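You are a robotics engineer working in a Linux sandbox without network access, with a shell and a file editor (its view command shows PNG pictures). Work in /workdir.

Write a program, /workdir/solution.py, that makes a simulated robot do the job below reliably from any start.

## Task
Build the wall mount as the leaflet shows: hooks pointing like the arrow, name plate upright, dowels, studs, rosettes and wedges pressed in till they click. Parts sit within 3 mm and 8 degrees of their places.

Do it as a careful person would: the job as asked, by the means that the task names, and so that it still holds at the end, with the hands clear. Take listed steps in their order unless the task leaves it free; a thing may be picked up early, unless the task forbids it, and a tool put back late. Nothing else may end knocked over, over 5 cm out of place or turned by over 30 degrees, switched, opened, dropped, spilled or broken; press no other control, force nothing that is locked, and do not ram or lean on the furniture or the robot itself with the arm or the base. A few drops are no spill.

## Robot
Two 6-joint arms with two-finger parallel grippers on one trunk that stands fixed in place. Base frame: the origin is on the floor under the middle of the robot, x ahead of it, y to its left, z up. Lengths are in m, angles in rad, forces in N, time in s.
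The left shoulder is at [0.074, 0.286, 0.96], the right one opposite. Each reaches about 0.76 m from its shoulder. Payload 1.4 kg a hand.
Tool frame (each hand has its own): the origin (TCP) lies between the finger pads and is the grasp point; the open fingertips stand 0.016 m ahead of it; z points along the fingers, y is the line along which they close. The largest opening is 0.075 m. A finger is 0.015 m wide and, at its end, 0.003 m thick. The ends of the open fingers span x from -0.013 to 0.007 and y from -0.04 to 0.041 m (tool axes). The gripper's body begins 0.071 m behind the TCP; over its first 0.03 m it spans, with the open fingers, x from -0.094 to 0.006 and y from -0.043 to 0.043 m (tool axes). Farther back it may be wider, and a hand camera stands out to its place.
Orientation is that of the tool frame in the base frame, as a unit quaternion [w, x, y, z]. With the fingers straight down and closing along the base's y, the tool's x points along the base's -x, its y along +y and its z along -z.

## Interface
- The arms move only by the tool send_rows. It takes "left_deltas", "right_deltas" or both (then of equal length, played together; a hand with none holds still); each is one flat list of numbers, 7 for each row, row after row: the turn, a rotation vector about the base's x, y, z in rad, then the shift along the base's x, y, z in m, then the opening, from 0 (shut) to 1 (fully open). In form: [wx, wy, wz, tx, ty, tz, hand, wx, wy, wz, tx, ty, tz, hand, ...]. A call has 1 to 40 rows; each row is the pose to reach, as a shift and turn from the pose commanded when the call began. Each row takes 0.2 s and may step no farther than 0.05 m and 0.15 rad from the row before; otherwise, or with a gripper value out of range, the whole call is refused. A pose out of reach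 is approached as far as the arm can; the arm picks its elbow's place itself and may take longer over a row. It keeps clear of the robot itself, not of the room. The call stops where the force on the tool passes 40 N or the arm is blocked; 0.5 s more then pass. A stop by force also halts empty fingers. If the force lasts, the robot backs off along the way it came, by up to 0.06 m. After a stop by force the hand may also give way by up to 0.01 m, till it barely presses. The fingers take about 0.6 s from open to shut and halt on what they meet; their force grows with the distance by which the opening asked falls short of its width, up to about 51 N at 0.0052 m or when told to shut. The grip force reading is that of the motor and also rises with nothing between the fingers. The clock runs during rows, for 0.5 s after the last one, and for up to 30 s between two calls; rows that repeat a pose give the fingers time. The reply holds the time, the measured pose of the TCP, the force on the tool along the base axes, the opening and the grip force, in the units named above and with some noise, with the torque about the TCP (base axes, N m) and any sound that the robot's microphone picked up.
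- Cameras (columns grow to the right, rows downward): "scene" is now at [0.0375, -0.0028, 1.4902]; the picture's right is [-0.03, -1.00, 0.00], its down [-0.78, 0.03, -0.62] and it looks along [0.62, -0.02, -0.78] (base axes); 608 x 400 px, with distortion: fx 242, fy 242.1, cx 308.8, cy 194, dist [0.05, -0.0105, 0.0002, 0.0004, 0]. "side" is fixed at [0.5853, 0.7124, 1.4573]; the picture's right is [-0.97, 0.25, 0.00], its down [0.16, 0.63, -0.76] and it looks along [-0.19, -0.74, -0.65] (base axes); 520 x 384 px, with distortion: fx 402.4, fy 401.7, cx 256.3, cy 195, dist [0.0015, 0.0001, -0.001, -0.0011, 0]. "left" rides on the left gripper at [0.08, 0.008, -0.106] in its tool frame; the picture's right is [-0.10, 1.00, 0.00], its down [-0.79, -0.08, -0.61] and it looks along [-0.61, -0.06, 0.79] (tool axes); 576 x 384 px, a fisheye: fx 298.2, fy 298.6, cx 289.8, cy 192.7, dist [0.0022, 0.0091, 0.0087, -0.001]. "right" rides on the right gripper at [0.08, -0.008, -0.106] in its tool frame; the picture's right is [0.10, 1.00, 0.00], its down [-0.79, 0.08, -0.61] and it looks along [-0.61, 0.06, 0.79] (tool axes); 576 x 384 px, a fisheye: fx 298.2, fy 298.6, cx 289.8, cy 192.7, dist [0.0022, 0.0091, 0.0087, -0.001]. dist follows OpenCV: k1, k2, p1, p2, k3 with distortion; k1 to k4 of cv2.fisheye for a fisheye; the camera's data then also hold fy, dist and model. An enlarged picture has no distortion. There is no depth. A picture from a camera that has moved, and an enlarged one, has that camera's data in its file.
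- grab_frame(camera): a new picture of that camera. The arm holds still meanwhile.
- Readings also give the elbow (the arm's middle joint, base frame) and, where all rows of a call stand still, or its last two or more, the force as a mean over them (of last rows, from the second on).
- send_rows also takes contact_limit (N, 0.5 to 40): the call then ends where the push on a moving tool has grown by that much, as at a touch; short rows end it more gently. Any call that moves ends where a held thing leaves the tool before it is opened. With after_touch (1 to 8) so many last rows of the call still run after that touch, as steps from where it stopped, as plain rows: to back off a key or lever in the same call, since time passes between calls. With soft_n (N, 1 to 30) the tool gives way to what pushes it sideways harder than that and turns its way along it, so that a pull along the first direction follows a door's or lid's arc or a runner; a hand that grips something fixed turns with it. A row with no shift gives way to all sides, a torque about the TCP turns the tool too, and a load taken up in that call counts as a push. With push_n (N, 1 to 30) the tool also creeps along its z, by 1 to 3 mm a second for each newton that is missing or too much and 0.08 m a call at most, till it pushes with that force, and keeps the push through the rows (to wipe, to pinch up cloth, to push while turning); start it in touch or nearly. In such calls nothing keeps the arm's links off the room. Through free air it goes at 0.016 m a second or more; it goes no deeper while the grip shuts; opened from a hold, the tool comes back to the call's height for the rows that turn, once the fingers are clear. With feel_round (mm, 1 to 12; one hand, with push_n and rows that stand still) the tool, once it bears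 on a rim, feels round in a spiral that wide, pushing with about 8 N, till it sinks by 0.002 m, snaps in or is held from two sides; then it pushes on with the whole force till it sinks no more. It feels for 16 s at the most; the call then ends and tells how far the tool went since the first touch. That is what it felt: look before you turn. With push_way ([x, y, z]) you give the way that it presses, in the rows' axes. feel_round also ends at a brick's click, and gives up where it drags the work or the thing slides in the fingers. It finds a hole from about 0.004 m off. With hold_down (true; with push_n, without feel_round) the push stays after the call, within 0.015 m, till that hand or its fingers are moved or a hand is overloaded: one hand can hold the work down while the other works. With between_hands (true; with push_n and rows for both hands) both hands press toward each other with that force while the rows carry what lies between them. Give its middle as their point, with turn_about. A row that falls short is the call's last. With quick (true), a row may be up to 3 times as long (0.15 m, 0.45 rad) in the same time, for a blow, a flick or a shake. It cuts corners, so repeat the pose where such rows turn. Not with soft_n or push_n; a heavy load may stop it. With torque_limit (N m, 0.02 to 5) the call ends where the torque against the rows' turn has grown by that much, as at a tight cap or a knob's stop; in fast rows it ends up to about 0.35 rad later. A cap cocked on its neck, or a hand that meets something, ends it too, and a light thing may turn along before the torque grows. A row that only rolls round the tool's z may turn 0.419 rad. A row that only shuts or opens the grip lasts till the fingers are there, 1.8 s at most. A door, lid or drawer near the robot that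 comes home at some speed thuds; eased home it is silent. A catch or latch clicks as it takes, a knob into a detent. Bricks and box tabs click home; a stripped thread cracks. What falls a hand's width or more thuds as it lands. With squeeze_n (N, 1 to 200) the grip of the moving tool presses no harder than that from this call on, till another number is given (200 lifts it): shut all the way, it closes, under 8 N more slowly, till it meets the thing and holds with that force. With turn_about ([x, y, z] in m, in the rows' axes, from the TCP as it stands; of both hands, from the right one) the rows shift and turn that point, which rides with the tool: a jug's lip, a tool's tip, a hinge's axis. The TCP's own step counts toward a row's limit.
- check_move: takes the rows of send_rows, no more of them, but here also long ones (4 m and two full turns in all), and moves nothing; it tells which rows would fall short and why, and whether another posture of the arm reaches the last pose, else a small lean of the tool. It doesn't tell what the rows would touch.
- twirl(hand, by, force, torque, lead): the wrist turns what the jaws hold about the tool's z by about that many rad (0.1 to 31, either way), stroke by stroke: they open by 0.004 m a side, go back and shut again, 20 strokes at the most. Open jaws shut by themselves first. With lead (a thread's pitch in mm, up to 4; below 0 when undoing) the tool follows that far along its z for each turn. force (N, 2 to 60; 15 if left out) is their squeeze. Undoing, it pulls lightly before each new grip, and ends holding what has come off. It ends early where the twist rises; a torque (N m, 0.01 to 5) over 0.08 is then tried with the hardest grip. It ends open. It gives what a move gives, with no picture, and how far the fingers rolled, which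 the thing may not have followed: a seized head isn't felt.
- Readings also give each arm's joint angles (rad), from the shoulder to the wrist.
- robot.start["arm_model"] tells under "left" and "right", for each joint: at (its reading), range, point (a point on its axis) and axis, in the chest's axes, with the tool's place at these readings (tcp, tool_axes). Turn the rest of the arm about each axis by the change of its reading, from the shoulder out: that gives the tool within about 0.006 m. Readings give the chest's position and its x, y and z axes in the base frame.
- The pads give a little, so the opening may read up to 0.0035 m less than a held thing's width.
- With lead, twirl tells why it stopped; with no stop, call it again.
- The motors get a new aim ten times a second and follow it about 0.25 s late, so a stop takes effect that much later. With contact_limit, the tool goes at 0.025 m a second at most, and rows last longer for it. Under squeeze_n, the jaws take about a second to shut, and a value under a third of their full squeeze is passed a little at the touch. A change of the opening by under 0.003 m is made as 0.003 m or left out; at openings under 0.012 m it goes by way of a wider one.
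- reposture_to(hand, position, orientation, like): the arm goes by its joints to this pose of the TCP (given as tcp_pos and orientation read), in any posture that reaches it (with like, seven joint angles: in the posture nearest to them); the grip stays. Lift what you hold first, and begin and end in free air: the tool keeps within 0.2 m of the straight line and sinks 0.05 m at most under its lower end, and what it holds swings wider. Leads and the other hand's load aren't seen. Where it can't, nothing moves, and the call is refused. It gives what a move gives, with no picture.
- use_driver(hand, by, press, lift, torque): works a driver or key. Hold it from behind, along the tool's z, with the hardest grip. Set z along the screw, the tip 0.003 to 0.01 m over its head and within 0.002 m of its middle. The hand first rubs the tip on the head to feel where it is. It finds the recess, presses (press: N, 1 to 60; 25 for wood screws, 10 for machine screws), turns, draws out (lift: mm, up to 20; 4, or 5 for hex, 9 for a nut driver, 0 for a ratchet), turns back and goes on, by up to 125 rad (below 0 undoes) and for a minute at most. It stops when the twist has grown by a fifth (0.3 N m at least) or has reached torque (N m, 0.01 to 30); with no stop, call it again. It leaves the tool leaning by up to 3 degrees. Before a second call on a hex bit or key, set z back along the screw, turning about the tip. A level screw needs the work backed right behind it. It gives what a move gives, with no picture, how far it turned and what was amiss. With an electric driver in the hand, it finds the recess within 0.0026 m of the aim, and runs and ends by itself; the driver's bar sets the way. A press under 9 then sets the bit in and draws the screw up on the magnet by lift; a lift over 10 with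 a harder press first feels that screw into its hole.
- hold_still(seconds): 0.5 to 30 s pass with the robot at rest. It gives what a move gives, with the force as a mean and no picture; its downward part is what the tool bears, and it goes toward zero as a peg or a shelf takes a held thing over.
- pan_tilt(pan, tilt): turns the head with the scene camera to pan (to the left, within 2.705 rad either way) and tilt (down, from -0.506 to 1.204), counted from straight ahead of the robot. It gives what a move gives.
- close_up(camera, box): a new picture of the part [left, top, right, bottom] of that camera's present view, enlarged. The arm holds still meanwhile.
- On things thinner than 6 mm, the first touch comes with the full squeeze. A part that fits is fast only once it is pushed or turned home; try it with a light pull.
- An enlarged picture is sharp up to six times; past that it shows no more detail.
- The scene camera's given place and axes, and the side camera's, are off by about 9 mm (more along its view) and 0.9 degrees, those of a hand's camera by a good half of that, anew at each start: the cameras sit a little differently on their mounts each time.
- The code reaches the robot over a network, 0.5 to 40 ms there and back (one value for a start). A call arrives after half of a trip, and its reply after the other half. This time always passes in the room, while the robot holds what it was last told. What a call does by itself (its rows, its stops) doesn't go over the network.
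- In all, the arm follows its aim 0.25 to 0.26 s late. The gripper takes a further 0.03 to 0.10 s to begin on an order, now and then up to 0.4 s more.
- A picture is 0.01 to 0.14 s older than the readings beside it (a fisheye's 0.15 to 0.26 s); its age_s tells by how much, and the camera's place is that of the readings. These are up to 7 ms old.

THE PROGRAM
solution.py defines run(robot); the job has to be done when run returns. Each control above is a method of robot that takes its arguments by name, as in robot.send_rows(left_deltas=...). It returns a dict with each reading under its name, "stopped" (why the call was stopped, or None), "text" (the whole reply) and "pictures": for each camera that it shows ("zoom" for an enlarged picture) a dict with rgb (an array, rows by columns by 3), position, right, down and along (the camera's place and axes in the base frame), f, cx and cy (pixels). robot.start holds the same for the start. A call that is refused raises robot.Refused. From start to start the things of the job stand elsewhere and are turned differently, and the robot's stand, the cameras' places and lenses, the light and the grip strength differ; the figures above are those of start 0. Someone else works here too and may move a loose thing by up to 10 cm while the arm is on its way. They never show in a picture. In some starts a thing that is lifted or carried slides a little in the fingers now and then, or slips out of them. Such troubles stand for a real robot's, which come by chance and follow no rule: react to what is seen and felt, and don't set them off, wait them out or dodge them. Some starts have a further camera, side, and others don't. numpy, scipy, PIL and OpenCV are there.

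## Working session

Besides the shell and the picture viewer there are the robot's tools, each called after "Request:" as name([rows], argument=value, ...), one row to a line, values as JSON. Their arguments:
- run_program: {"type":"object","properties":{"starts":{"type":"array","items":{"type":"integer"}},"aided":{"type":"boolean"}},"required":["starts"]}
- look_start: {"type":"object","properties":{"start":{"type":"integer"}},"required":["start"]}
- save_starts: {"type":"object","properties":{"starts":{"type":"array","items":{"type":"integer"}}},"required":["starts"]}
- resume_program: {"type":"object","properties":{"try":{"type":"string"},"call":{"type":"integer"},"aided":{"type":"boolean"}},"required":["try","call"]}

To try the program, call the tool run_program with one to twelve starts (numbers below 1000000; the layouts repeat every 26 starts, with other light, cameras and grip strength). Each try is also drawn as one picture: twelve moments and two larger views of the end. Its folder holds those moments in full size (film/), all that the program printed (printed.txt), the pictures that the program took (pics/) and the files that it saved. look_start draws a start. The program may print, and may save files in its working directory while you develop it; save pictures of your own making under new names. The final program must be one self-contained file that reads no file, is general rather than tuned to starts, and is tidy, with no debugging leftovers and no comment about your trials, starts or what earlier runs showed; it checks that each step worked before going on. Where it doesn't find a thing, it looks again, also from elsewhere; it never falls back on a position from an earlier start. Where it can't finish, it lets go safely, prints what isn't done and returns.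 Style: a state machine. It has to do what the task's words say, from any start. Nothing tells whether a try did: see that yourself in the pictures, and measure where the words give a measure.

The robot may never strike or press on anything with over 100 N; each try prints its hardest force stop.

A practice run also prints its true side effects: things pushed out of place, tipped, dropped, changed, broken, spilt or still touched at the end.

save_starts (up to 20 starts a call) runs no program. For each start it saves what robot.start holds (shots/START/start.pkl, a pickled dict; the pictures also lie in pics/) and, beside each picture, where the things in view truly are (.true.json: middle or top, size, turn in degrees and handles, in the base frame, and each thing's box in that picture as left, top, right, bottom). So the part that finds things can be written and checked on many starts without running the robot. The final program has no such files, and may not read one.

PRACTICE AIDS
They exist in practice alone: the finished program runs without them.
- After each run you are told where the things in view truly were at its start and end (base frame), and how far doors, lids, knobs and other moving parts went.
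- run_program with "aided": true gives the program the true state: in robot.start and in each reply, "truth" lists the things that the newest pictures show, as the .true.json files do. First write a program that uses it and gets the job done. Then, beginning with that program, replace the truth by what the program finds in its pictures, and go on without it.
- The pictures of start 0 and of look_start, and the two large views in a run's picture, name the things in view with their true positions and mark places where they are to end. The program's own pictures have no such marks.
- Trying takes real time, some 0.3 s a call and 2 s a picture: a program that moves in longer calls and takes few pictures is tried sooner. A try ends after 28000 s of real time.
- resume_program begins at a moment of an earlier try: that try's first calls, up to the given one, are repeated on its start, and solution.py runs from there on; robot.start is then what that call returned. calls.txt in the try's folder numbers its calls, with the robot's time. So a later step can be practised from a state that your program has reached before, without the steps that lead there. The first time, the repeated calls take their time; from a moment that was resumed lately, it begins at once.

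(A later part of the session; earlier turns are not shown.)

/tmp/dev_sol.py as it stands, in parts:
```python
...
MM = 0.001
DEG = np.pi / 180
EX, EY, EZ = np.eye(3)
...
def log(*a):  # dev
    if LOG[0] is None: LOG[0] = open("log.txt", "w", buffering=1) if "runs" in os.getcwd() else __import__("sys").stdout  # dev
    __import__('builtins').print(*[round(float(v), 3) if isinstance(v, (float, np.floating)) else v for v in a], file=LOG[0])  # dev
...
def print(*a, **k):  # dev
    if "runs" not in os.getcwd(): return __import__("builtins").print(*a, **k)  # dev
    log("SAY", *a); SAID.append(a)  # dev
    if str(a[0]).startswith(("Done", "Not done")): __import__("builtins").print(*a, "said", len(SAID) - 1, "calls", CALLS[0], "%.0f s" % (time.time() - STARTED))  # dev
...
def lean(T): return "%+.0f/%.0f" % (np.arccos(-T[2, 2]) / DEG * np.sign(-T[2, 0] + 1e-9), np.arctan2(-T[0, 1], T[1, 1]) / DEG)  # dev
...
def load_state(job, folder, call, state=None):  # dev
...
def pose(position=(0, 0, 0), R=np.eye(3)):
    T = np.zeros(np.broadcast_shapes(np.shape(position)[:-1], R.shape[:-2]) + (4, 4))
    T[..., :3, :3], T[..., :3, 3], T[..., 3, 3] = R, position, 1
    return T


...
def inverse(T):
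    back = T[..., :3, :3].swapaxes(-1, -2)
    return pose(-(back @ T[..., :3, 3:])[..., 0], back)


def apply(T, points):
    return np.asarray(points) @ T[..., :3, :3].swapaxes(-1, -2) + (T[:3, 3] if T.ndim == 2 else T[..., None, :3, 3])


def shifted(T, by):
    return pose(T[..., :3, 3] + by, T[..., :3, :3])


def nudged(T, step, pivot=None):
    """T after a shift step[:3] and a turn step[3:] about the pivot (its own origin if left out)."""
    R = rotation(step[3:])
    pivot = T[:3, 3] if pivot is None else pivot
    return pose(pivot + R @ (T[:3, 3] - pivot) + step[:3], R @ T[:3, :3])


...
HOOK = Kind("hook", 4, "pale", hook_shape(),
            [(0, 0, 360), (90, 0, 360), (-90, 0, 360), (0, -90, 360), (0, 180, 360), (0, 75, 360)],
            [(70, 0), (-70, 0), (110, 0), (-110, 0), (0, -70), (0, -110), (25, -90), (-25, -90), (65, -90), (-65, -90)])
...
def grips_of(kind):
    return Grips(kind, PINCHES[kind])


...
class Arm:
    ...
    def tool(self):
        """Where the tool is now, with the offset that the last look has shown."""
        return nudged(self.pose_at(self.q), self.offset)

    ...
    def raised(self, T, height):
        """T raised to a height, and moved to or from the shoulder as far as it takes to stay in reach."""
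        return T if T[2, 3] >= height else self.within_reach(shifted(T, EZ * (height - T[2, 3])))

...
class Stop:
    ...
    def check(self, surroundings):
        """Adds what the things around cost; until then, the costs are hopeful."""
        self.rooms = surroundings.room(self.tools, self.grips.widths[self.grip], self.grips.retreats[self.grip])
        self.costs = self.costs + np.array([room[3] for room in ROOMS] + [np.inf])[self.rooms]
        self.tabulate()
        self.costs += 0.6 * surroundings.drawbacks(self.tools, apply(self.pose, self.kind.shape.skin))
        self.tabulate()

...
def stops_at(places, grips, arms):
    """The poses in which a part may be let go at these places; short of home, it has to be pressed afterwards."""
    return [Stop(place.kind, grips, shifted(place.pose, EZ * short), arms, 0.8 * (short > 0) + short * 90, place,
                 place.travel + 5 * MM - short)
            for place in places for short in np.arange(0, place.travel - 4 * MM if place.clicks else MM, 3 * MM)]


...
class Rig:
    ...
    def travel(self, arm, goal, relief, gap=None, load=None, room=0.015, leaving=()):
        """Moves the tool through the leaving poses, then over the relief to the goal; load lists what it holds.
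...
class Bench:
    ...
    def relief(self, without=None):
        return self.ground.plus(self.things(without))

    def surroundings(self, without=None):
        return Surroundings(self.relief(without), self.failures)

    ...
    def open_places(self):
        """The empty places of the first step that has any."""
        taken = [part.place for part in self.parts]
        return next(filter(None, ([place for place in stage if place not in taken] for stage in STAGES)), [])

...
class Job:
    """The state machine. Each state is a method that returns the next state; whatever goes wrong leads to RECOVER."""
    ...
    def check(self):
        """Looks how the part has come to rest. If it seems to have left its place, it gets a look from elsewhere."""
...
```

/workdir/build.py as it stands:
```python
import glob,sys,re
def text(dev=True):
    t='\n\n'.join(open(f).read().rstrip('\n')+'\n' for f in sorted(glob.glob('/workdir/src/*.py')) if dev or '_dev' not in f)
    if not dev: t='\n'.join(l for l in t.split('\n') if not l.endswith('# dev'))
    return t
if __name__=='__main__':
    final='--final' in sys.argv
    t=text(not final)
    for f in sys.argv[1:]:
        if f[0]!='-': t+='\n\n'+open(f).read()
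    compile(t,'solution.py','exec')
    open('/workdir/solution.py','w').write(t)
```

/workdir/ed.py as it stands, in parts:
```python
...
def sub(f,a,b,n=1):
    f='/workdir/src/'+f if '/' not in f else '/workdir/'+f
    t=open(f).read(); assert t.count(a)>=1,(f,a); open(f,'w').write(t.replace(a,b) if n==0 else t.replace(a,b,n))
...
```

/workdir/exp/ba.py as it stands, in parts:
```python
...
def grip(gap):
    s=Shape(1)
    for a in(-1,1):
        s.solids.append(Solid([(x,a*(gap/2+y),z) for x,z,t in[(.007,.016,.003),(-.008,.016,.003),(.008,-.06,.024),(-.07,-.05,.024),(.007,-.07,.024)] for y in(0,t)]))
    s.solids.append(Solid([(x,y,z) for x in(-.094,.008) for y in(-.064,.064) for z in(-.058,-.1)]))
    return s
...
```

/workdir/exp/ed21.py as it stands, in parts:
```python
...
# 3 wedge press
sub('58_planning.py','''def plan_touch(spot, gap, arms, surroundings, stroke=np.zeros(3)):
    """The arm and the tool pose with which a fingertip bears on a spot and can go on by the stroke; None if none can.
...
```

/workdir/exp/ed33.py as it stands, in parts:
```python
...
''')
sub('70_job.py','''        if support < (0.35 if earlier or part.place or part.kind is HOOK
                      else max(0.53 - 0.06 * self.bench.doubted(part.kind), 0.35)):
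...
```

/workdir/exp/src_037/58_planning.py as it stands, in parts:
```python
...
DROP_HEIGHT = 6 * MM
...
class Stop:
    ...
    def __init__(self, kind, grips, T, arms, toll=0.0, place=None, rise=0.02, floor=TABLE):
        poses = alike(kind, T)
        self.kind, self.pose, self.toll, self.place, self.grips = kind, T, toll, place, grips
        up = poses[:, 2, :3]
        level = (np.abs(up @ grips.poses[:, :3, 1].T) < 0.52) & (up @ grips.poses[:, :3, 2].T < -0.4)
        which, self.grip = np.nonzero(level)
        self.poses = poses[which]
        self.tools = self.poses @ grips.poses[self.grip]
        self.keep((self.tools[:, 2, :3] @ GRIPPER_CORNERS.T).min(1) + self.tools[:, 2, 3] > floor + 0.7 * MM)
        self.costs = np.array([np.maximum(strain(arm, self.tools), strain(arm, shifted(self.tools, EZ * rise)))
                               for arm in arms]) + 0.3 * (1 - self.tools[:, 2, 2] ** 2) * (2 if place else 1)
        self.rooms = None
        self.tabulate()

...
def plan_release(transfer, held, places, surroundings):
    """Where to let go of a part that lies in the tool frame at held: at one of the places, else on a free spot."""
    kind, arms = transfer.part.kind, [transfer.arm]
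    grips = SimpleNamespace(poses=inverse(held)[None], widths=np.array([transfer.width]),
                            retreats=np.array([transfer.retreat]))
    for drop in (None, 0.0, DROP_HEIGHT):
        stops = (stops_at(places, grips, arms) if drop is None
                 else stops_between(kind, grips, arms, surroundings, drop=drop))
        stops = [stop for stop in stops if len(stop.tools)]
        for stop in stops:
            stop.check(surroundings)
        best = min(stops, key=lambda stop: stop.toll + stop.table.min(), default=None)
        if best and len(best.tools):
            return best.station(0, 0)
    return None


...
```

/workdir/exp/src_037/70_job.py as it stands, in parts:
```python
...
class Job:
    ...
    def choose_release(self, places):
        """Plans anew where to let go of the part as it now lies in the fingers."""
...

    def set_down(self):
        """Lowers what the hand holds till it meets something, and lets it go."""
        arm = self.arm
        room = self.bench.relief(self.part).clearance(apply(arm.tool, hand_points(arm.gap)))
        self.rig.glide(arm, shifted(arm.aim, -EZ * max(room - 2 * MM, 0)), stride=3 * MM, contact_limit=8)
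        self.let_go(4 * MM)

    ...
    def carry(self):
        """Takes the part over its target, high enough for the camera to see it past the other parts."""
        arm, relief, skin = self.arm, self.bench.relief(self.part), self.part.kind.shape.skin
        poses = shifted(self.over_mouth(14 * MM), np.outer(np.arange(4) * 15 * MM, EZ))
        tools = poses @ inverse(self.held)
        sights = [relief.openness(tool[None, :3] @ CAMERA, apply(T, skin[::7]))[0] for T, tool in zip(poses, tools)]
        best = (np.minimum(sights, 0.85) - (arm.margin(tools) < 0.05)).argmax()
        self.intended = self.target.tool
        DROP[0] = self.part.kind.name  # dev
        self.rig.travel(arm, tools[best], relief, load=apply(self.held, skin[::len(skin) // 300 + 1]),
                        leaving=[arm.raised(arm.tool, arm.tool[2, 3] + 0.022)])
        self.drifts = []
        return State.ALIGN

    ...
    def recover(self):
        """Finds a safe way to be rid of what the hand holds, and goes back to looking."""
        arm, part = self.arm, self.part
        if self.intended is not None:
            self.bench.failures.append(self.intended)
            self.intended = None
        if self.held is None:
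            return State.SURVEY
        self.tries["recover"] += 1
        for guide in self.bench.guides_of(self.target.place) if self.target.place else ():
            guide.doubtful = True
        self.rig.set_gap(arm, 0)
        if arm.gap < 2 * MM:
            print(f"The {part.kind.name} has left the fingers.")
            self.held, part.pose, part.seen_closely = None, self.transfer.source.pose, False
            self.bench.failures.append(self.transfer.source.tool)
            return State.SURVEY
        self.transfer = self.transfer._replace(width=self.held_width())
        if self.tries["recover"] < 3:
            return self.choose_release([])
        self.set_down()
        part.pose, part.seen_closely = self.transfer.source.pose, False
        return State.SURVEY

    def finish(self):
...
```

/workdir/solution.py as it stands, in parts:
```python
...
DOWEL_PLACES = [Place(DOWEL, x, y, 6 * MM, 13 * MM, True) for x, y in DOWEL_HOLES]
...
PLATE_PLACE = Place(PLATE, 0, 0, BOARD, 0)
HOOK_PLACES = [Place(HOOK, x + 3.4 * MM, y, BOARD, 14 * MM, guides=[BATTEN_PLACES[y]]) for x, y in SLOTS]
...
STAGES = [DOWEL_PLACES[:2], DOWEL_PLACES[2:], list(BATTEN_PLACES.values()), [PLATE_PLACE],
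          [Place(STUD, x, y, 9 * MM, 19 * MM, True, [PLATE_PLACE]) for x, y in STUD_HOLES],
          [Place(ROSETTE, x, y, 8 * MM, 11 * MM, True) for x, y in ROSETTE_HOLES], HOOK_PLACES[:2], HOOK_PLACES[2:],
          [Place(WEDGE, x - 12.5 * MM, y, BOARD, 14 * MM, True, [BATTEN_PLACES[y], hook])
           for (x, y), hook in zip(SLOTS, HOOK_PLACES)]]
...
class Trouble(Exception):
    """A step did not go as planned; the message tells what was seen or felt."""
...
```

View /workdir/v/s1.png

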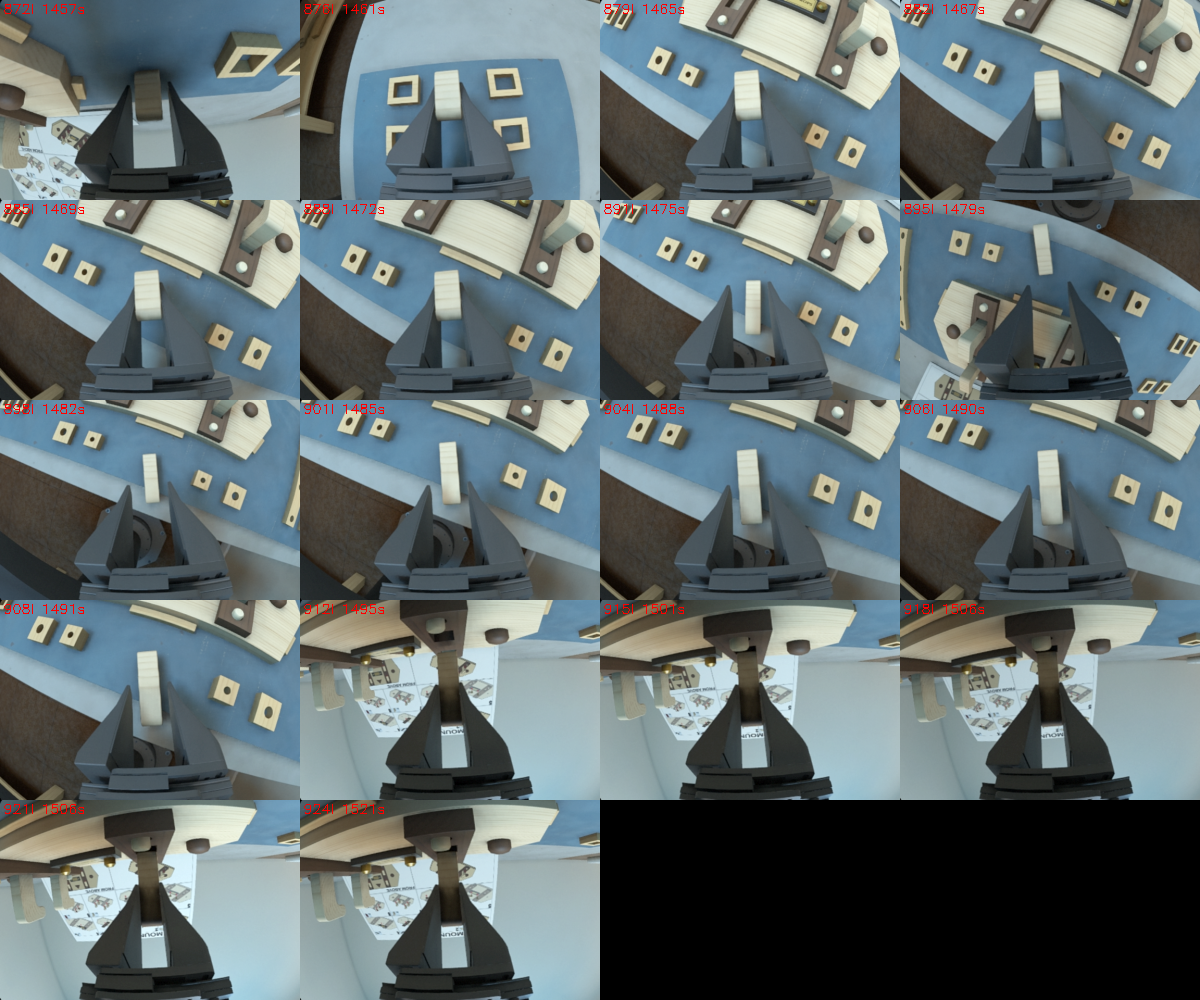

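```bash
cd /workdir && cat > /tmp/e.py <<'EOF'
import sys
sys.path.insert(0,'/workdir')
from ed import *
sub('58_planning.py','''        level = (np.abs(up @ grips.poses[:, :3, 1].T) < 0.52) & (up @ grips.poses[:, :3, 2].T < -0.4)
''','''        level = np.maximum(np.abs(up @ grips.poses[:, :3, 1].T) - 0.52, up @ grips.poses[:, :3, 2].T + 0.4) < grips.slack
''')
sub('58_planning.py','''    """Where to let go of a part that lies in the tool frame at held: at one of the places, else on a free spot."""
    kind, arms = transfer.part.kind, [transfer.arm]
    grips = SimpleNamespace(poses=inverse(held)[None], widths=np.array([transfer.width]),
                            retreats=np.array([transfer.retreat]))
    for drop in (None, 0.0, DROP_HEIGHT):
''','''    """Where to let go of a part that lies in the tool frame at held: at one of the places, else on a free spot.

    If there is no other way, the hand may lean farther than it would for a new grip.
    """
    kind, arms = transfer.part.kind, [transfer.arm]
    for slack, drop in itertools.product((0.0, 0.15), (None, 0.0, DROP_HEIGHT)):
        grips = SimpleNamespace(poses=inverse(held)[None], widths=np.array([transfer.width]),
                                retreats=np.array([transfer.retreat]), slack=slack)
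''')
sub('70_job.py','''    def set_down(self):
''','''    def carry_to(self, tool):
        """Lifts the held part, and takes the hand to this pose."""
        arm, skin = self.arm, self.part.kind.shape.skin
        self.rig.travel(arm, tool, self.bench.relief(self.part), load=apply(self.held, skin[::len(skin) // 300 + 1]),
                        leaving=[arm.raised(arm.tool, arm.tool[2, 3] + 0.022)])

    def set_down(self):
''')
sub('70_job.py','''        self.rig.travel(arm, tools[best], relief, load=apply(self.held, skin[::len(skin) // 300 + 1]),
                        leaving=[arm.raised(arm.tool, arm.tool[2, 3] + 0.022)])
        self.drifts = []
''','''        self.carry_to(tools[best])
        self.drifts = []
''')
sub('70_job.py','''            return self.choose_release([])
        self.set_down()
''','''            return self.choose_release([])
        if self.tries["recover"] == 3:
            self.carry_to(shifted(self.transfer.source.tool, EZ * 0.02))
        self.set_down()
''')
sub('70_job.py','''        """Finds a safe way to be rid of what the hand holds, and goes back to looking."""
''','''        """Is rid of what the hand holds, on a free spot or else where it was taken from, and goes back to looking."""
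''')
EOF
python3 /tmp/e.py; cat src/46_grips.py; cat py; cat lib.py | head -60
```

```text
# ---------------------------------------------------------------- grips and places

PAD = np.array([(7, 16), (-5, 16), (-28, -9), (7, -9)], np.float32)
PAD_SPOTS = np.array([(3.5, 12.5), (-2.5, 12.5), (1, 11), (0.5, 7), (-2, 2)]) * MM


class Grips:
    """The ways to hold a kind of part: tool poses in the part's frame, their widths and their weakness, and
    how far back along the fingers the hand is clear of the part.

    Each pinch is the axis along which the fingers close, the width there, the corners of the faces that the pads
    may bear on, and the points on which to put the pads. Lengths are in millimetres.
    """

    def __init__(self, kind, pinches):
        found = []
        for axis, width, (low, high), anchors in pinches:
            face = box_corners(*[np.arange(a, b + 0.1, 0.7) for a, b in zip(low, high)]) * MM
            face = face[::len(face) // 1500 + 1]
            for anchor, angle, (x, z) in itertools.product(anchors, np.arange(-180, 180, 5) * DEG, PAD_SPOTS):
                along = rotation(axis * angle) @ -(EX if axis[2] else EZ)
                axes = np.column_stack([np.cross(axis, along), axis, along])
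                T = pose(np.array(anchor) * MM, axes) @ pose((-x, 0, -z))
                hold = self.hold(apply(inverse(T), face)[:, ::2] / MM)
                skin = apply(inverse(T), kind.shape.skin)
                if hold > 2.5 and self.fits(skin, width * MM):
                    nearest = skin[np.abs(skin[:, 0]) < 0.012, 2].min()
                    weakness = 1.5 * max(1 - hold / 13, 0) ** 2 + 0.6 * abs(axis[2])
                    found.append((T, width * MM, weakness, TIP - nearest + 0.01))
        self.poses, self.widths, self.weakness, self.retreats = map(np.array, zip(*found))

    @staticmethod
    def hold(face):
        """How far the face stretches over the pad, leaving out the pad's border."""
        normals = unit(np.roll(PAD, -1, 0) - PAD) @ [(0, 1), (-1, 0)]
        covered = face[(face @ normals.T - (PAD * normals).sum(1) > 1.5).all(1)]
        return np.linalg.norm(np.ptp(covered, axis=0)) if len(covered) else 0.0

    @staticmethod
    def fits(skin, width):
        """Whether the gripper can come in along its fingers without touching the part."""
        x, y, z = skin.T
        far, thick = (np.interp(-z, -FINGER[:, 0], FINGER[:, column]) for column in (1, 2))
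        beside = (np.abs(y) > width / 2 + 0.3 * MM) & (np.abs(y) < width / 2 + thick + 0.01)
        beside &= (z < TIP + 2 * MM) & (x < FINGER_EDGE + 2 * MM) & (x > far - 3 * MM)
        return not (beside | ((z < -0.05) & (x < 0.02)) | ((z < -0.09) & (x < 0.11))).any()


def along_z(*heights):
    return [(0, 0, z) for z in heights]


def end_on(length, x, y, asides=(0,)):
    """The pinches that hold a part by its two ends, with the pads that far beside its axis."""
    anchors = [(aside, 0, length / 2) for aside in asides]
    return [(way * EZ, length, ((-x, -y, length / 2), (x, y, length / 2)), anchors) for way in (1, -1)]


PINCHES = {
    DOWEL: [(EY, 12, ((0, 0, 1.5), (0, 0, 32.5)), along_z(17, 23, 29)), end_on(34, 3, 3)[0]],
    BATTEN: [(EY, 40, ((-45, 0, 0), (45, 0, 14)), [(x, 0, z) for x in (-15, 0, 15) for z in (7, 10)]),
             (EX, 49.2, ((0, -10, 0), (0, 10, 14)), [(0, y, z) for y in (-2.5, 0, 2.5) for z in (9, 12)])],
    PLATE: [(way * EX, 32, ((0, -30, 0), (0, 30, 9)), [(0, y, z) for y in (-8, 8) for z in (2, 5, 7.5)])
            for way in (1, -1)],
    STUD: [(EY, 14, ((0, 0, 19), (0, 0, 27)), along_z(21, 23, 25)), *end_on(30, 2, 2)],
    ROSETTE: [(EY, 28, ((0, 0, 11), (0, 0, 20)), along_z(13.5, 15.5, 17.5)), *end_on(26, 2, 2)],
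    HOOK: [pinch for way in (1, -1) for pinch in (
        (way * EY, 19, ((-12, 0, 0), (12, 0, 68)), along_z(35, 48, 59)),
        (way * EX, 24, ((0, -9.5, 0), (0, 9.5, 49)), along_z(24, 33)),
        (way * EX, 40, ((8, -9.5, 58), (8, 9.5, 62)), [(8, 0, 58)]))],
    WEDGE: [(EY, 18, ((-3.5, 0, 11), (3.5, 0, 36)),
             [(0, 0, 22), (0, 0, 31), (-1.5, 0, 33), (-3, 0, 33), (2.5, 0, 31), (-2.5, 0, 20), (2.5, 0, 20)]),
            (EX, 7, ((0, -9, 11), (0, 9, 36)), along_z(22, 30)), *end_on(36, 2, 8, (-1.5, -3))]}


@functools.lru_cache(maxsize=None)
def grips_of(kind):
    return Grips(kind, PINCHES[kind])


def also_askew(grips):
    """These grips, and the same with the fingers leaning to either side: the pads then hold a flat part by edges."""
    turns = [nudged(np.eye(4), np.r_[0, 0, 0, EX * angle * DEG], EZ * 0.012) for angle in (0, -12, 12)]
    return SimpleNamespace(poses=np.vstack([grips.poses @ turn for turn in turns]), retreats=np.tile(grips.retreats, 3),
                           widths=np.add.outer((0, MM, MM), grips.widths).ravel(),
                           weakness=np.add.outer((0, 1.5, 1.5), grips.weakness).ravel())


def is_round(kind):
    return kind.rests[0].period == 0


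def lies_level(part):
    """Whether a part stands on its foot or lies flat on a side."""
    return np.abs(part.pose[2, :3]).max() > 0.995 or is_round(part.kind) and abs(part.pose[2, 2]) < 0.1


def alike(kind, T):
    """The poses in which the part would fill the same space as at T, as far as they matter for a grip."""
    spins = [0] if kind in (PLATE, HOOK) else [0, np.pi]
    if is_round(kind) and abs(T[2, 2]) > 0.97:
        spins = np.arange(24) * np.pi / 12
    elif is_round(kind):
        T = T @ flat_pose(0, 0, 0, np.arctan2(T[2, 1], T[2, 0]))
    poses = [T @ flat_pose(0, 0, 0, spin) for spin in spins]
    if kind in (DOWEL, BATTEN):
        poses += [U @ pose(2 * kind.shape.middle, rotation(EY * np.pi)) for U in poses]
    return np.array(poses)


def turned_over(kind, T):
    """The poses that may be mistaken for T from afar, since the part fills much the same box in them."""
    level = unit(T[:3, np.abs(T[2, :3]).argmin()] * (1, 1, 0))
    axes = [EZ, level, np.cross(EZ, level)] if kind in (STUD, ROSETTE, HOOK, WEDGE) else []
    return [nudged(T, np.r_[0, 0, 0, axis * np.pi], apply(T, kind.shape.middle)) for axis in axes]


class Place:
    """Where a part belongs: its pose there, how far it slides in from above, and whether it clicks.

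    Its guides are the place of the part through which it goes, and then that of the part along which it slides.
    """

    def __init__(self, kind, x, y, z, travel, clicks=False, guides=()):
        self.kind, self.pose, self.travel, self.clicks, self.guides = kind, flat_pose(x, y, z), travel, clicks, guides

    def mouth(self, height):
        """The pose at that height over the one in which the part begins to enter; in a slot, that is farther back."""
        behind = {HOOK: 1.5 * MM, WEDGE: 0.7 * MM + max(height - 3 * MM, 0) / 2}.get(self.kind, 0)
        return shifted(self.pose, (-behind, 0, self.travel + height))

    @property
    def last_rim(self):
        """The part's height below which it has passed the mouths of all its holes."""
        return BOARD if self.kind is STUD else self.pose[2, 3] + self.travel

    def nearest(self, T):
        """Of the poses that fill the same space as T, the one that is turned most like this place."""
        poses = alike(self.kind, T)
        best = poses[apart(poses, self.pose)[1].argmin()]
        return best @ flat_pose(0, 0, 0, -yaw_of(best)) if is_round(self.kind) else best

    def holding(self, T):
        """The pose of a part that is seen in this place at T; a flat one has play, and the others only their height."""
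        if self.kind in (BATTEN, PLATE):
            return self.nearest(T)
        return shifted(self.pose, EZ * max(self.nearest(T)[2, 3] - self.pose[2, 3], 0))

    def takes(self, T, slack):
        """Whether a part at T is in this place, though maybe not yet all the way down; slack scales what is allowed."""
        step = difference(self.nearest(T), self.pose)
        spots = np.c_[STUD_HOLES, (0, 0)] if self.kind is PLATE else np.zeros((1, 3))
        aside = np.linalg.norm((apply(self.nearest(T), spots) - apply(self.pose, spots))[:, :2], axis=1).max()
        return (aside < (2 if self.kind is PLATE else 3) * MM * slack
                and -3 * MM < step[2] < max(self.travel - 2 * MM, 2 * MM * slack)
                and np.linalg.norm(step[3:]) < (7 if step[2] < 2 * MM else 14) * DEG * slack)


SLOTS = [(x, y) for x in (0.041, -0.041) for y in (0.075, -0.075)]
DOWEL_PLACES = [Place(DOWEL, x, y, 6 * MM, 13 * MM, True) for x, y in DOWEL_HOLES]
BATTEN_PLACES = {y: Place(BATTEN, 0, y, BOARD, 21 * MM) for y in (0.075, -0.075)}
PLATE_PLACE = Place(PLATE, 0, 0, BOARD, 0)
HOOK_PLACES = [Place(HOOK, x + 3.4 * MM, y, BOARD, 14 * MM, guides=[BATTEN_PLACES[y]]) for x, y in SLOTS]
# The leaflet's steps. Within a step, far places come before near ones, whose parts would be in the hand's way.
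STAGES = [DOWEL_PLACES[:2], DOWEL_PLACES[2:], list(BATTEN_PLACES.values()), [PLATE_PLACE],
          [Place(STUD, x, y, 9 * MM, 19 * MM, True, [PLATE_PLACE]) for x, y in STUD_HOLES],
          [Place(ROSETTE, x, y, 8 * MM, 11 * MM, True) for x, y in ROSETTE_HOLES], HOOK_PLACES[:2], HOOK_PLACES[2:],
          [Place(WEDGE, x - 12.5 * MM, y, BOARD, 14 * MM, True, [BATTEN_PLACES[y], hook])
           for (x, y), hook in zip(SLOTS, HOOK_PLACES)]]
PLACES = [place for stage in STAGES for place in stage]
#!/bin/bash
cd /workdir; OMP_NUM_THREADS=1 OPENBLAS_NUM_THREADS=1 PYTHONPATH=/workdir:/workdir/exp:$PYTHONPATH exec python3 "$@"
import glob as _g
for _f in sorted(_g.glob('/workdir/src/*.py')): exec(compile(open(_f).read(),_f,'exec'))
import pickle,json,glob,time,sys
np.set_printoptions(precision=4,suppress=True,linewidth=200)
def loadpic(f):
    p=json.load(open(f[:-4]+'.json')); p={k:(np.array(v) if isinstance(v,list) else v) for k,v in p.items()}
    p['rgb']=cv2.imread(f)[:,:,::-1].copy(); return p
def overlay(view,items,scale=2,others=(),gamma=0.8):
    im=cv2.resize((255*(view.rgb/255.)**gamma).astype('u1'),None,fx=scale,fy=scale,interpolation=cv2.INTER_CUBIC)
    for k,(s,T) in enumerate(items):
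        o=outline(view,s,T,[x for j,x in enumerate(items) if j!=k]+list(others))
        for u in view.project(o.points):
            cv2.circle(im,(int((u[0]+.5)*scale*16-8),int((u[1]+.5)*scale*16-8)),12,(255,0,0) if k==0 else (0,255,0),-1,cv2.LINE_AA,4)
    return im
def show(ims,out='v/a.png',cols=2):
    h=max(i.shape[0] for i in ims);w=max(i.shape[1] for i in ims);M=np.zeros((h*((len(ims)+cols-1)//cols),w*cols,3),'u1')
    for k,i in enumerate(ims): M[(k//cols)*h:(k//cols)*h+i.shape[0],(k%cols)*w:(k%cols)*w+i.shape[1]]=i if i.ndim==3 else i[...,None]
    cv2.imwrite('/workdir/'+out,M[:,:,::-1])
def kept(run):
    L=pickle.load(open(f'/workdir/runs/{run}/keep.pkl','rb'))
    for k in L:
        v=View.__new__(View);v.__dict__.update(k['state']);v.blurs={};k['view']=v
    return L
def asview(d):
    v=View.__new__(View);v.__dict__.update(d);v.blurs={};v.faint=.15;return v
def mosaics():
    return {s:{**d,'m':asview(d['m']),'wide':asview(d['wide'])} for s,d in pickle.load(open('/workdir/v/mos.pkl','rb')).items()}
def shape_named(n):
    return gripper_shape(n) if isinstance(n,int) else TRAY if n=='tray' else LEAFLET if n=='leaflet' else next(k for k in KINDS if k.name==n).shape
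def fits(run,tag=None,kind=None):
    L=[]
    with open(f'/workdir/runs/{run}/fits.pkl','rb') as f:
        while True:
            try: d=pickle.load(f)
            except EOFError: break
            if tag in (None,d['tag']) and kind in (None,d['items'][0][0]): L.append(SimpleNamespace(run=run,name=d['items'][0][0],T=d['items'][0][1],**d))
    return L
def opened(d):
    f=[picfiles(d.run)[d.shot]]
    d.view=View(loadpic(f[0]));d.view.pose=d.pose;d.shape=shape_named(d.name);d.hid=[(shape_named(n),T) for n,T in d.others];d.tool=d.others[0][1];d.file=f[0]
    return d
@functools.lru_cache(None)
def picfiles(run):
    calls=[int(l.split()[0][1:]) for l in open(f'/workdir/runs/{run}/log.txt') if l.startswith('  #') and l.split()[1] in ('grab_frame','close_up')]
    fs=sorted((f for f in glob.glob(f'/workdir/runs/{run}/pics/*.png') if '/000_' not in f),key=lambda f:int(f.split('/')[-1].split('_')[0]))
    assert len(fs)==len(calls),(len(fs),len(calls))
    return dict(zip(calls,fs))

def job_at(run,state,nth=-1):
    """The job as it was on the nth entry into a state."""
    calls=[];c=0
    for l in open(f'/workdir/runs/{run}/log.txt'):
        if l.startswith('  #'): c=int(l.split()[0][1:])
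        if l.startswith('== '+state): calls.append(c)
    job=Job(SimpleNamespace(start={}));load_state(job,f'/workdir/runs/{run}',calls[nth],state);return job
```

```bash
cd /workdir && cat > /tmp/e2.py <<'EOF'
import sys
sys.path.insert(0,'/workdir')
from ed import *
sub('46_grips.py','''    may bear on, and the points on which to put the pads. Lengths are in millimetres.
    """

''','''    may bear on, and the points on which to put the pads. Lengths are in millimetres.
    """
    slack = 0.0  # by how much the hand may lean past the usual bounds

''')
sub('46_grips.py','''                           weakness=np.add.outer((0, 1.5, 1.5), grips.weakness).ravel())
''','''                           weakness=np.add.outer((0, 1.5, 1.5), grips.weakness).ravel(), slack=grips.slack)
''')
sub('58_planning.py','''        level = np.maximum(np.abs(up @ grips.poses[:, :3, 1].T) - 0.52, up @ grips.poses[:, :3, 2].T + 0.4) < grips.slack
        which, self.grip = np.nonzero(level)
''','''        excess = np.maximum(np.abs(up @ grips.poses[:, :3, 1].T) - 0.52, up @ grips.poses[:, :3, 2].T + 0.4)
        which, self.grip = np.nonzero(excess < grips.slack)
''')
EOF
python3 /tmp/e2.py
cat > exp/release_test.py <<'EOF'
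from lib import *
import lib,sys,io,contextlib,itertools as it
from multiprocessing import Pool
def states(run):
    out=[];c=0;last=None
    for l in open(f'/workdir/runs/{run}/log.txt'):
        if l.startswith('  #'): c=int(l.split()[0][1:])
        if l.startswith('== ALIGN') and last=='CARRY': out.append((c,l.split()[2]))
        if l.startswith('== '): last=l.split()[1]
    return out
def one(a):
    run,c,name=a
    job=Job(SimpleNamespace(start={}));load_state(job,f'/workdir/runs/{run}',c,'ALIGN')
    tilt=np.arccos(-job.target.tool[2,2])/DEG
    if tilt<52: return None
    res=[]
    sur=job.bench.surroundings(job.part)
    for ang in (-7,7):
        held=nudged(job.held,np.r_[0,0,0,0,ang*DEG,0],np.zeros(3))
        t=time.time()
        tg=plan_release(job.transfer,held,job.bench.open_places() if job.target.place else [],sur)
        res.append(None if tg is None else ('place' if tg.place else 'spot',round(np.arccos(-tg.tool[2,2])/DEG),round(time.time()-t,1)))
    return run,c,name,bool(job.target.place),round(tilt),res
if __name__=='__main__':
    jobs=[(r,c,n) for r in [os.path.basename(p) for p in glob.glob('/workdir/runs/037_*')] for c,n in states(r) if n in ('hook','wedge')]
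    print(len(jobs))
    with Pool(os.cpu_count()) as p:
        for r in p.imap(one,jobs):
            if r: print(r,flush=True)
EOF
nproc; timeout 300 ./py exp/release_test.py 2>&1 | tail -70
```

```text
2
95
('037_start270', 502, 'hook', False, 55, [('spot', 48, 0.9), ('spot', 28, 0.5)])
('037_start278', 577, 'hook', False, 55, [('spot', 28, 0.9), ('spot', 48, 0.5)])
('037_start278', 705, 'wedge', True, 65, [('place', 58, 0.1), ('spot', 18, 0.5)])
('037_start273', 776, 'hook', False, 55, [('spot', 48, 0.7), ('spot', 28, 0.7)])
('037_start273', 887, 'hook', False, 55, [('spot', 28, 0.5), ('spot', 48, 0.5)])
('037_start266', 617, 'hook', False, 60, [('spot', 23, 0.5), ('spot', 53, 0.5)])
('037_start263', 536, 'hook', False, 55, [('spot', 48, 0.8), ('spot', 28, 0.8)])
('037_start263', 712, 'hook', False, 55, [('spot', 28, 0.5), ('spot', 48, 0.5)])
('037_start277', 544, 'hook', False, 65, [('spot', 32, 0.7), ('spot', 18, 0.4)])
('037_start277', 803, 'wedge', False, 60, [('spot', 37, 0.5), ('spot', 23, 0.4)])
```

```bash
cd /workdir && cat > exp/release_test2.py <<'EOF'
from lib import *
import lib
run='037_start273'
c=0;last=None;S=[]
for l in open(f'/workdir/runs/{run}/log.txt'):
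    if l.startswith('  #'): c=int(l.split()[0][1:])
    if l.startswith('== ALIGN hook') and last=='CARRY': S.append(c)
    if l.startswith('== '): last=l.split()[1]
job=Job(SimpleNamespace(start={}));load_state(job,f'/workdir/runs/{run}',S[-1],'ALIGN')
print(S[-1],job.target.place and job.target.place.pose[:3,3],[ (k,round(float(r.pose[2,2]),2),round(float(r.pose[2,0]),2)) for k,r in enumerate(HOOK.rests)])
sur=job.bench.surroundings(job.part);places=job.bench.open_places();G=grips_of(HOOK)
st=stops_at(places,G,job.rig.arms)[0];st.check(sur)
rng=np.random.default_rng(0)
for ai,arm in enumerate(job.rig.arms):
    ok=np.flatnonzero(np.isfinite(st.costs[ai])&(st.tools[:,2,2]>-0.51))
    print(arm.hand,len(ok))
    for i in rng.permutation(ok)[:10]:
        g=st.grip[i];tr=job.transfer._replace(arm=arm,width=G.widths[g],retreat=G.retreats[g])
        res=[]
        for ang in (-8,-4.5,4.5,8):
            held=nudged(inverse(G.poses[g]),np.r_[0,0,0,0,ang*DEG,0],np.zeros(3))
            tg=plan_release(tr,held,places,sur)
            res.append(None if tg is None else ('place' if tg.place else 'spot',round(np.arccos(-tg.tool[2,2])/DEG)))
        print(lean(st.tools[i]),(G.poses[g][:3,3]/MM).round(),round(G.widths[g]/MM),round(float(st.costs[ai,i]),1),res,flush=True)
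EOF
timeout 300 ./py exp/release_test2.py
```

```text
918 [-0.0376  0.075   0.019 ] [(0, 1.0, 0.0), (1, 0.0, 0.0), (2, 0.0, 0.0), (3, 0.0, 1.0), (4, -1.0, -0.0), (5, 0.26, -0.97)]
left 44
+65/-0 [-10.   0.  41.] 19 5.0 [('place', 57), ('place', 60), None, None]
+60/-90 [ 8. 12. 62.] 40 0.5 [('place', 52), ('place', 55), ('place', 64), ('spot', 22)]
+60/-0 [-12.   0.  39.] 19 0.8 [('place', 52), ('place', 55), ('place', 64), None]
+65/-0 [-10.   0.  67.] 19 0.6 [('place', 57), ('place', 60), ('place', 70), ('place', 73)]
+60/-0 [-9.  0. 68.] 19 0.5 [('place', 52), ('place', 55), ('place', 64), ('place', 68)]
+65/-90 [ 8.  3. 57.] 40 0.8 [('place', 57), ('place', 60), ('spot', 21), ('spot', 17)]
+65/-0 [-6.  0. 51.] 19 0.8 [('place', 57), ('place', 60), ('place', 70), None]
+65/-0 [-12.   0.  38.] 19 1.0 [('place', 57), ('place', 60), None, None]
+65/-0 [-3.  0. 58.] 19 0.7 [('place', 57), ('place', 60), ('place', 70), None]
+65/-0 [-12.   0.  62.] 19 0.7 [('place', 57), ('place', 60), ('place', 70), ('place', 73)]
right 28
+60/-0 [-6.  0. 63.] 19 0.5 [('place', 52), ('place', 55), ('place', 64), ('place', 68)]
+65/-0 [-12.   0.  62.] 19 0.7 [('place', 57), ('place', 60), ('place', 70), ('place', 73)]
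+65/-0 [-6.  0. 62.] 19 0.7 [('place', 57), ('place', 60), ('place', 70), ('place', 73)]
+65/-0 [-12.   0.  51.] 19 0.8 [('place', 57), ('place', 60), ('place', 70), None]
+65/-0 [-3.  0. 58.] 19 0.7 [('place', 57), ('place', 60), ('place', 70), None]
+60/-0 [-12.   0.  39.] 19 0.8 [('place', 52), ('place', 55), ('place', 64), None]
+65/-0 [-10.   0.  56.] 19 0.8 [('place', 57), ('place', 60), ('place', 70), None]
+65/-0 [-10.   0.  43.] 19 1.0 [('place', 57), ('place', 60), None, None]
+60/-0 [-12.   0.  52.] 19 0.6 [('place', 52), ('place', 55), ('place', 64), ('place', 68)]
+60/-0 [-3.  0. 34.] 19 0.9 [('place', 52), ('place', 55), None, None]
```

```bash
cd /workdir && python3 build.py && cat >> solution.py <<'EOF'


STAGES[:] = [DOWEL_PLACES[:1], [PLATE_PLACE], HOOK_PLACES[:1]]
FORCED, BLOCK = set(), [False]
_align, _plan_release, _set_down = Job.align, plan_release, Job.set_down
def _forced_align(self):
    if self.target.place and self.part.kind not in FORCED:
        FORCED.add(self.part.kind); BLOCK[0] = True
        raise Trouble("forced")
    return _align(self)
def plan_release(*a): return None if BLOCK[0] else _plan_release(*a)
def _forced_set_down(self):
    BLOCK[0] = False; log("SET DOWN", self.part.kind.name, "source", self.transfer.source.pose[:3, 3] / MM)
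    _set_down(self)
Job.align, Job.set_down = _forced_align, _forced_set_down
def inspect(job): pass
EOF
ls *.txt; timeout 100 ./py exp/smoke.py 012_start19 29 | tail -3
```

```text
== SURVEY dowel 24 s, cpu 24, 434 MB
  #54 t0 left 34  at [-332.   437.1  298.1] F [0, 0, 0] gap 26.0/0 
     lag [0.0 0.0 0.0 | -0.0 -0.0 0.0]
ls: cannot access '*.txt': No such file or directory
```

Request:
run_program(starts=[13,5,18], aided=true)

```text
start 13: the program ran to its end; ended at 372 s after 245 calls; force stops 0; side effects: none; picture: runs/042_start13/film.png
truly, at the start (base frame, m): walnut batten middle [0.518, 0.243, 0.758], turned -90.0 degrees; pine hook middle [0.473, 0.454, 0.76], turned 179.0 degrees; pine hook middle [0.354, 0.4, 0.786], turned 148.0 degrees; walnut batten middle [0.518, -0.247, 0.758], turned -90.0 degrees; pine hook middle [0.571, 0.466, 0.749], turned -165.0 degrees; pine hook middle [0.383, 0.292, 0.786], turned -166.0 degrees; name plate middle [0.38, -0.002, 0.755], turned -90.0 degrees; maple dowel middle [0.411, -0.09, 0.768], turned 98.0 degrees; maple dowel middle [0.377, -0.199, 0.768], turned 109.0 degrees; maple dowel middle [0.468, -0.432, 0.757], turned 128.0 degrees; maple dowel middle [0.679, -0.233, 0.757], turned -50.0 degrees; red wedge middle [0.393, -0.38, 0.769], turned -90.0 degrees; red wedge middle [0.463, -0.38, 0.769], turned -90.0 degrees; red wedge middle [0.533, -0.38, 0.769], turned -90.0 degrees; red wedge middle [0.603, -0.38, 0.769], turned -90.0 degrees; brass stud middle [0.35, 0.247, 0.766], turned -61.0 degrees
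truly, at the end (base frame, m): walnut batten middle [0.518, 0.243, 0.758], turned -90.0 degrees; pine hook middle [0.473, 0.454, 0.76], turned 179.0 degrees; pine hook middle [0.354, 0.4, 0.786], turned 148.0 degrees; walnut batten middle [0.518, -0.247, 0.758], turned -90.0 degrees; pine hook middle [0.571, 0.466, 0.749], turned -165.0 degrees; pine hook middle [0.588, 0.072, 0.805], turned -90.0 degrees; name plate middle [0.539, -0.003, 0.774], turned -90.0 degrees; maple dowel middle [0.617, 0.073, 0.774], turned 112.0 degrees; maple dowel middle [0.377, -0.199, 0.768], turned 109.0 degrees; maple dowel middle [0.468, -0.432, 0.757], turned 128.0 degrees; maple dowel middle [0.679, -0.233, 0.757], turned -50.0 degrees; red wedge middle [0.393, -0.38, 0.769], turned -90.0 degrees; red wedge middle [0.463, -0.38, 0.769], turned -90.0 degrees; red wedge middle [0.533, -0.38, 0.769], turned -90.0 degrees; red wedge middle [0.603, -0.38, 0.769], turned -90.0 degrees; brass stud middle [0.35, 0.247, 0.766], turned -61.0 degrees
Not done: 3 x dowel, 2 x batten, 2 x stud, 2 x rosette, 3 x hook, 4 x wedge said 9 calls 245 426 s

start 5: the program ran to its end; ended at 419 s after 261 calls; force stops 0; side effects: none; picture: runs/042_start5/film.png
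truly, at the start (base frame, m): walnut batten middle [0.568, 0.343, 0.758], turned -90.0 degrees; pine hook middle [0.405, 0.427, 0.786], turned 159.0 degrees; pine hook middle [0.546, 0.432, 0.786], turned 50.0 degrees; walnut batten middle [0.517, -0.145, 0.758], turned 84.0 degrees; pine hook middle [0.41, 0.152, 0.786], turned -83.0 degrees; pine hook middle [0.672, 0.513, 0.786], turned 104.0 degrees; name plate middle [0.423, 0.343, 0.755], turned -67.0 degrees; maple dowel middle [0.39, -0.28, 0.768], turned 132.0 degrees; maple dowel middle [0.537, -0.304, 0.768], turned -96.0 degrees; maple dowel middle [0.589, -0.33, 0.757], turned -33.0 degrees; maple dowel middle [0.688, -0.185, 0.768], turned 57.0 degrees; red wedge middle [0.443, -0.28, 0.769], turned -90.0 degrees; red wedge middle [0.513, -0.28, 0.769], turned -90.0 degrees; red wedge middle [0.583, -0.28, 0.769], turned -90.0 degrees; red wedge middle [0.653, -0.28, 0.769], turned -90.0 degrees; brass stud middle [0.406, 0.485, 0.766], turned 58.0 degrees
truly, at the end (base frame, m): walnut batten middle [0.568, 0.343, 0.758], turned -90.0 degrees; pine hook middle [0.405, 0.427, 0.786], turned 159.0 degrees; pine hook middle [0.546, 0.432, 0.786], turned 50.0 degrees; walnut batten middle [0.517, -0.145, 0.758], turned 84.0 degrees; pine hook middle [0.641, 0.171, 0.805], turned -89.0 degrees; pine hook middle [0.672, 0.513, 0.786], turned 104.0 degrees; name plate middle [0.588, 0.098, 0.774], turned -90.0 degrees; maple dowel middle [0.667, 0.173, 0.774], turned 146.0 degrees; maple dowel middle [0.537, -0.304, 0.768], turned -96.0 degrees; maple dowel middle [0.589, -0.33, 0.757], turned -33.0 degrees; maple dowel middle [0.688, -0.185, 0.768], turned 57.0 degrees; red wedge middle [0.443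, -0.28, 0.769], turned -90.0 degrees; red wedge middle [0.513, -0.28, 0.769], turned -90.0 degrees; red wedge middle [0.583, -0.28, 0.769], turned -90.0 degrees; red wedge middle [0.653, -0.28, 0.769], turned -90.0 degrees; brass stud middle [0.406, 0.485, 0.766], turned 58.0 degrees
Not done: 3 x dowel, 2 x batten, 2 x stud, 2 x rosette, 3 x hook, 4 x wedge said 9 calls 261 449 s

start 18: the program ran to its end; ended at 322 s after 208 calls; force stops 0; side effects: none; picture: runs/042_start18/film.png
truly, at the start (base frame, m): walnut batten middle [0.418, 0.293, 0.758], turned -90.0 degrees; pine hook middle [0.275, 0.403, 0.786], turned -17.0 degrees; pine hook middle [0.409, 0.524, 0.749], turned 142.0 degrees; walnut batten middle [0.418, -0.197, 0.758], turned -90.0 degrees; pine hook middle [0.284, 0.344, 0.786], turned -163.0 degrees; pine hook middle [0.509, 0.466, 0.786], turned -105.0 degrees; name plate middle [0.272, 0.008, 0.755], turned -163.0 degrees; maple dowel middle [0.29, -0.218, 0.768], turned -145.0 degrees; maple dowel middle [0.395, -0.3, 0.768], turned -57.0 degrees; maple dowel middle [0.263, -0.261, 0.768], turned -14.0 degrees; maple dowel middle [0.576, -0.196, 0.757], turned 63.0 degrees; red wedge middle [0.293, -0.33, 0.769], turned -90.0 degrees; red wedge middle [0.363, -0.33, 0.769], turned -90.0 degrees; red wedge middle [0.433, -0.33, 0.769], turned -90.0 degrees; red wedge middle [0.503, -0.33, 0.769], turned -90.0 degrees; brass stud middle [0.316, 0.204, 0.766], turned -54.0 degrees
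truly, at the end (base frame, m): walnut batten middle [0.418, 0.293, 0.758], turned -90.0 degrees; pine hook middle [0.275, 0.403, 0.786], turned -17.0 degrees; pine hook middle [0.409, 0.524, 0.749], turned 142.0 degrees; walnut batten middle [0.418, -0.197, 0.758], turned -90.0 degrees; pine hook middle [0.491, 0.123, 0.805], turned -90.0 degrees; pine hook middle [0.509, 0.466, 0.786], turned -105.0 degrees; name plate middle [0.438, 0.048, 0.774], turned -90.0 degrees; maple dowel middle [0.517, 0.123, 0.773], turned -176.0 degrees; maple dowel middle [0.395, -0.3, 0.768], turned -57.0 degrees; maple dowel middle [0.263, -0.261, 0.768], turned -14.0 degrees; maple dowel middle [0.576, -0.197, 0.757], turned 63.0 degrees; red wedge middle [0.293, -0.33, 0.769], turned -90.0 degrees; red wedge middle [0.363, -0.33, 0.769], turned -90.0 degrees; red wedge middle [0.433, -0.33, 0.769], turned -90.0 degrees; red wedge middle [0.503, -0.33, 0.769], turned -90.0 degrees; brass stud middle [0.316, 0.204, 0.766], turned -54.0 degrees
Not done: 3 x dowel, 2 x batten, 2 x stud, 2 x rosette, 3 x hook, 4 x wedge said 9 calls 208 347 s
```

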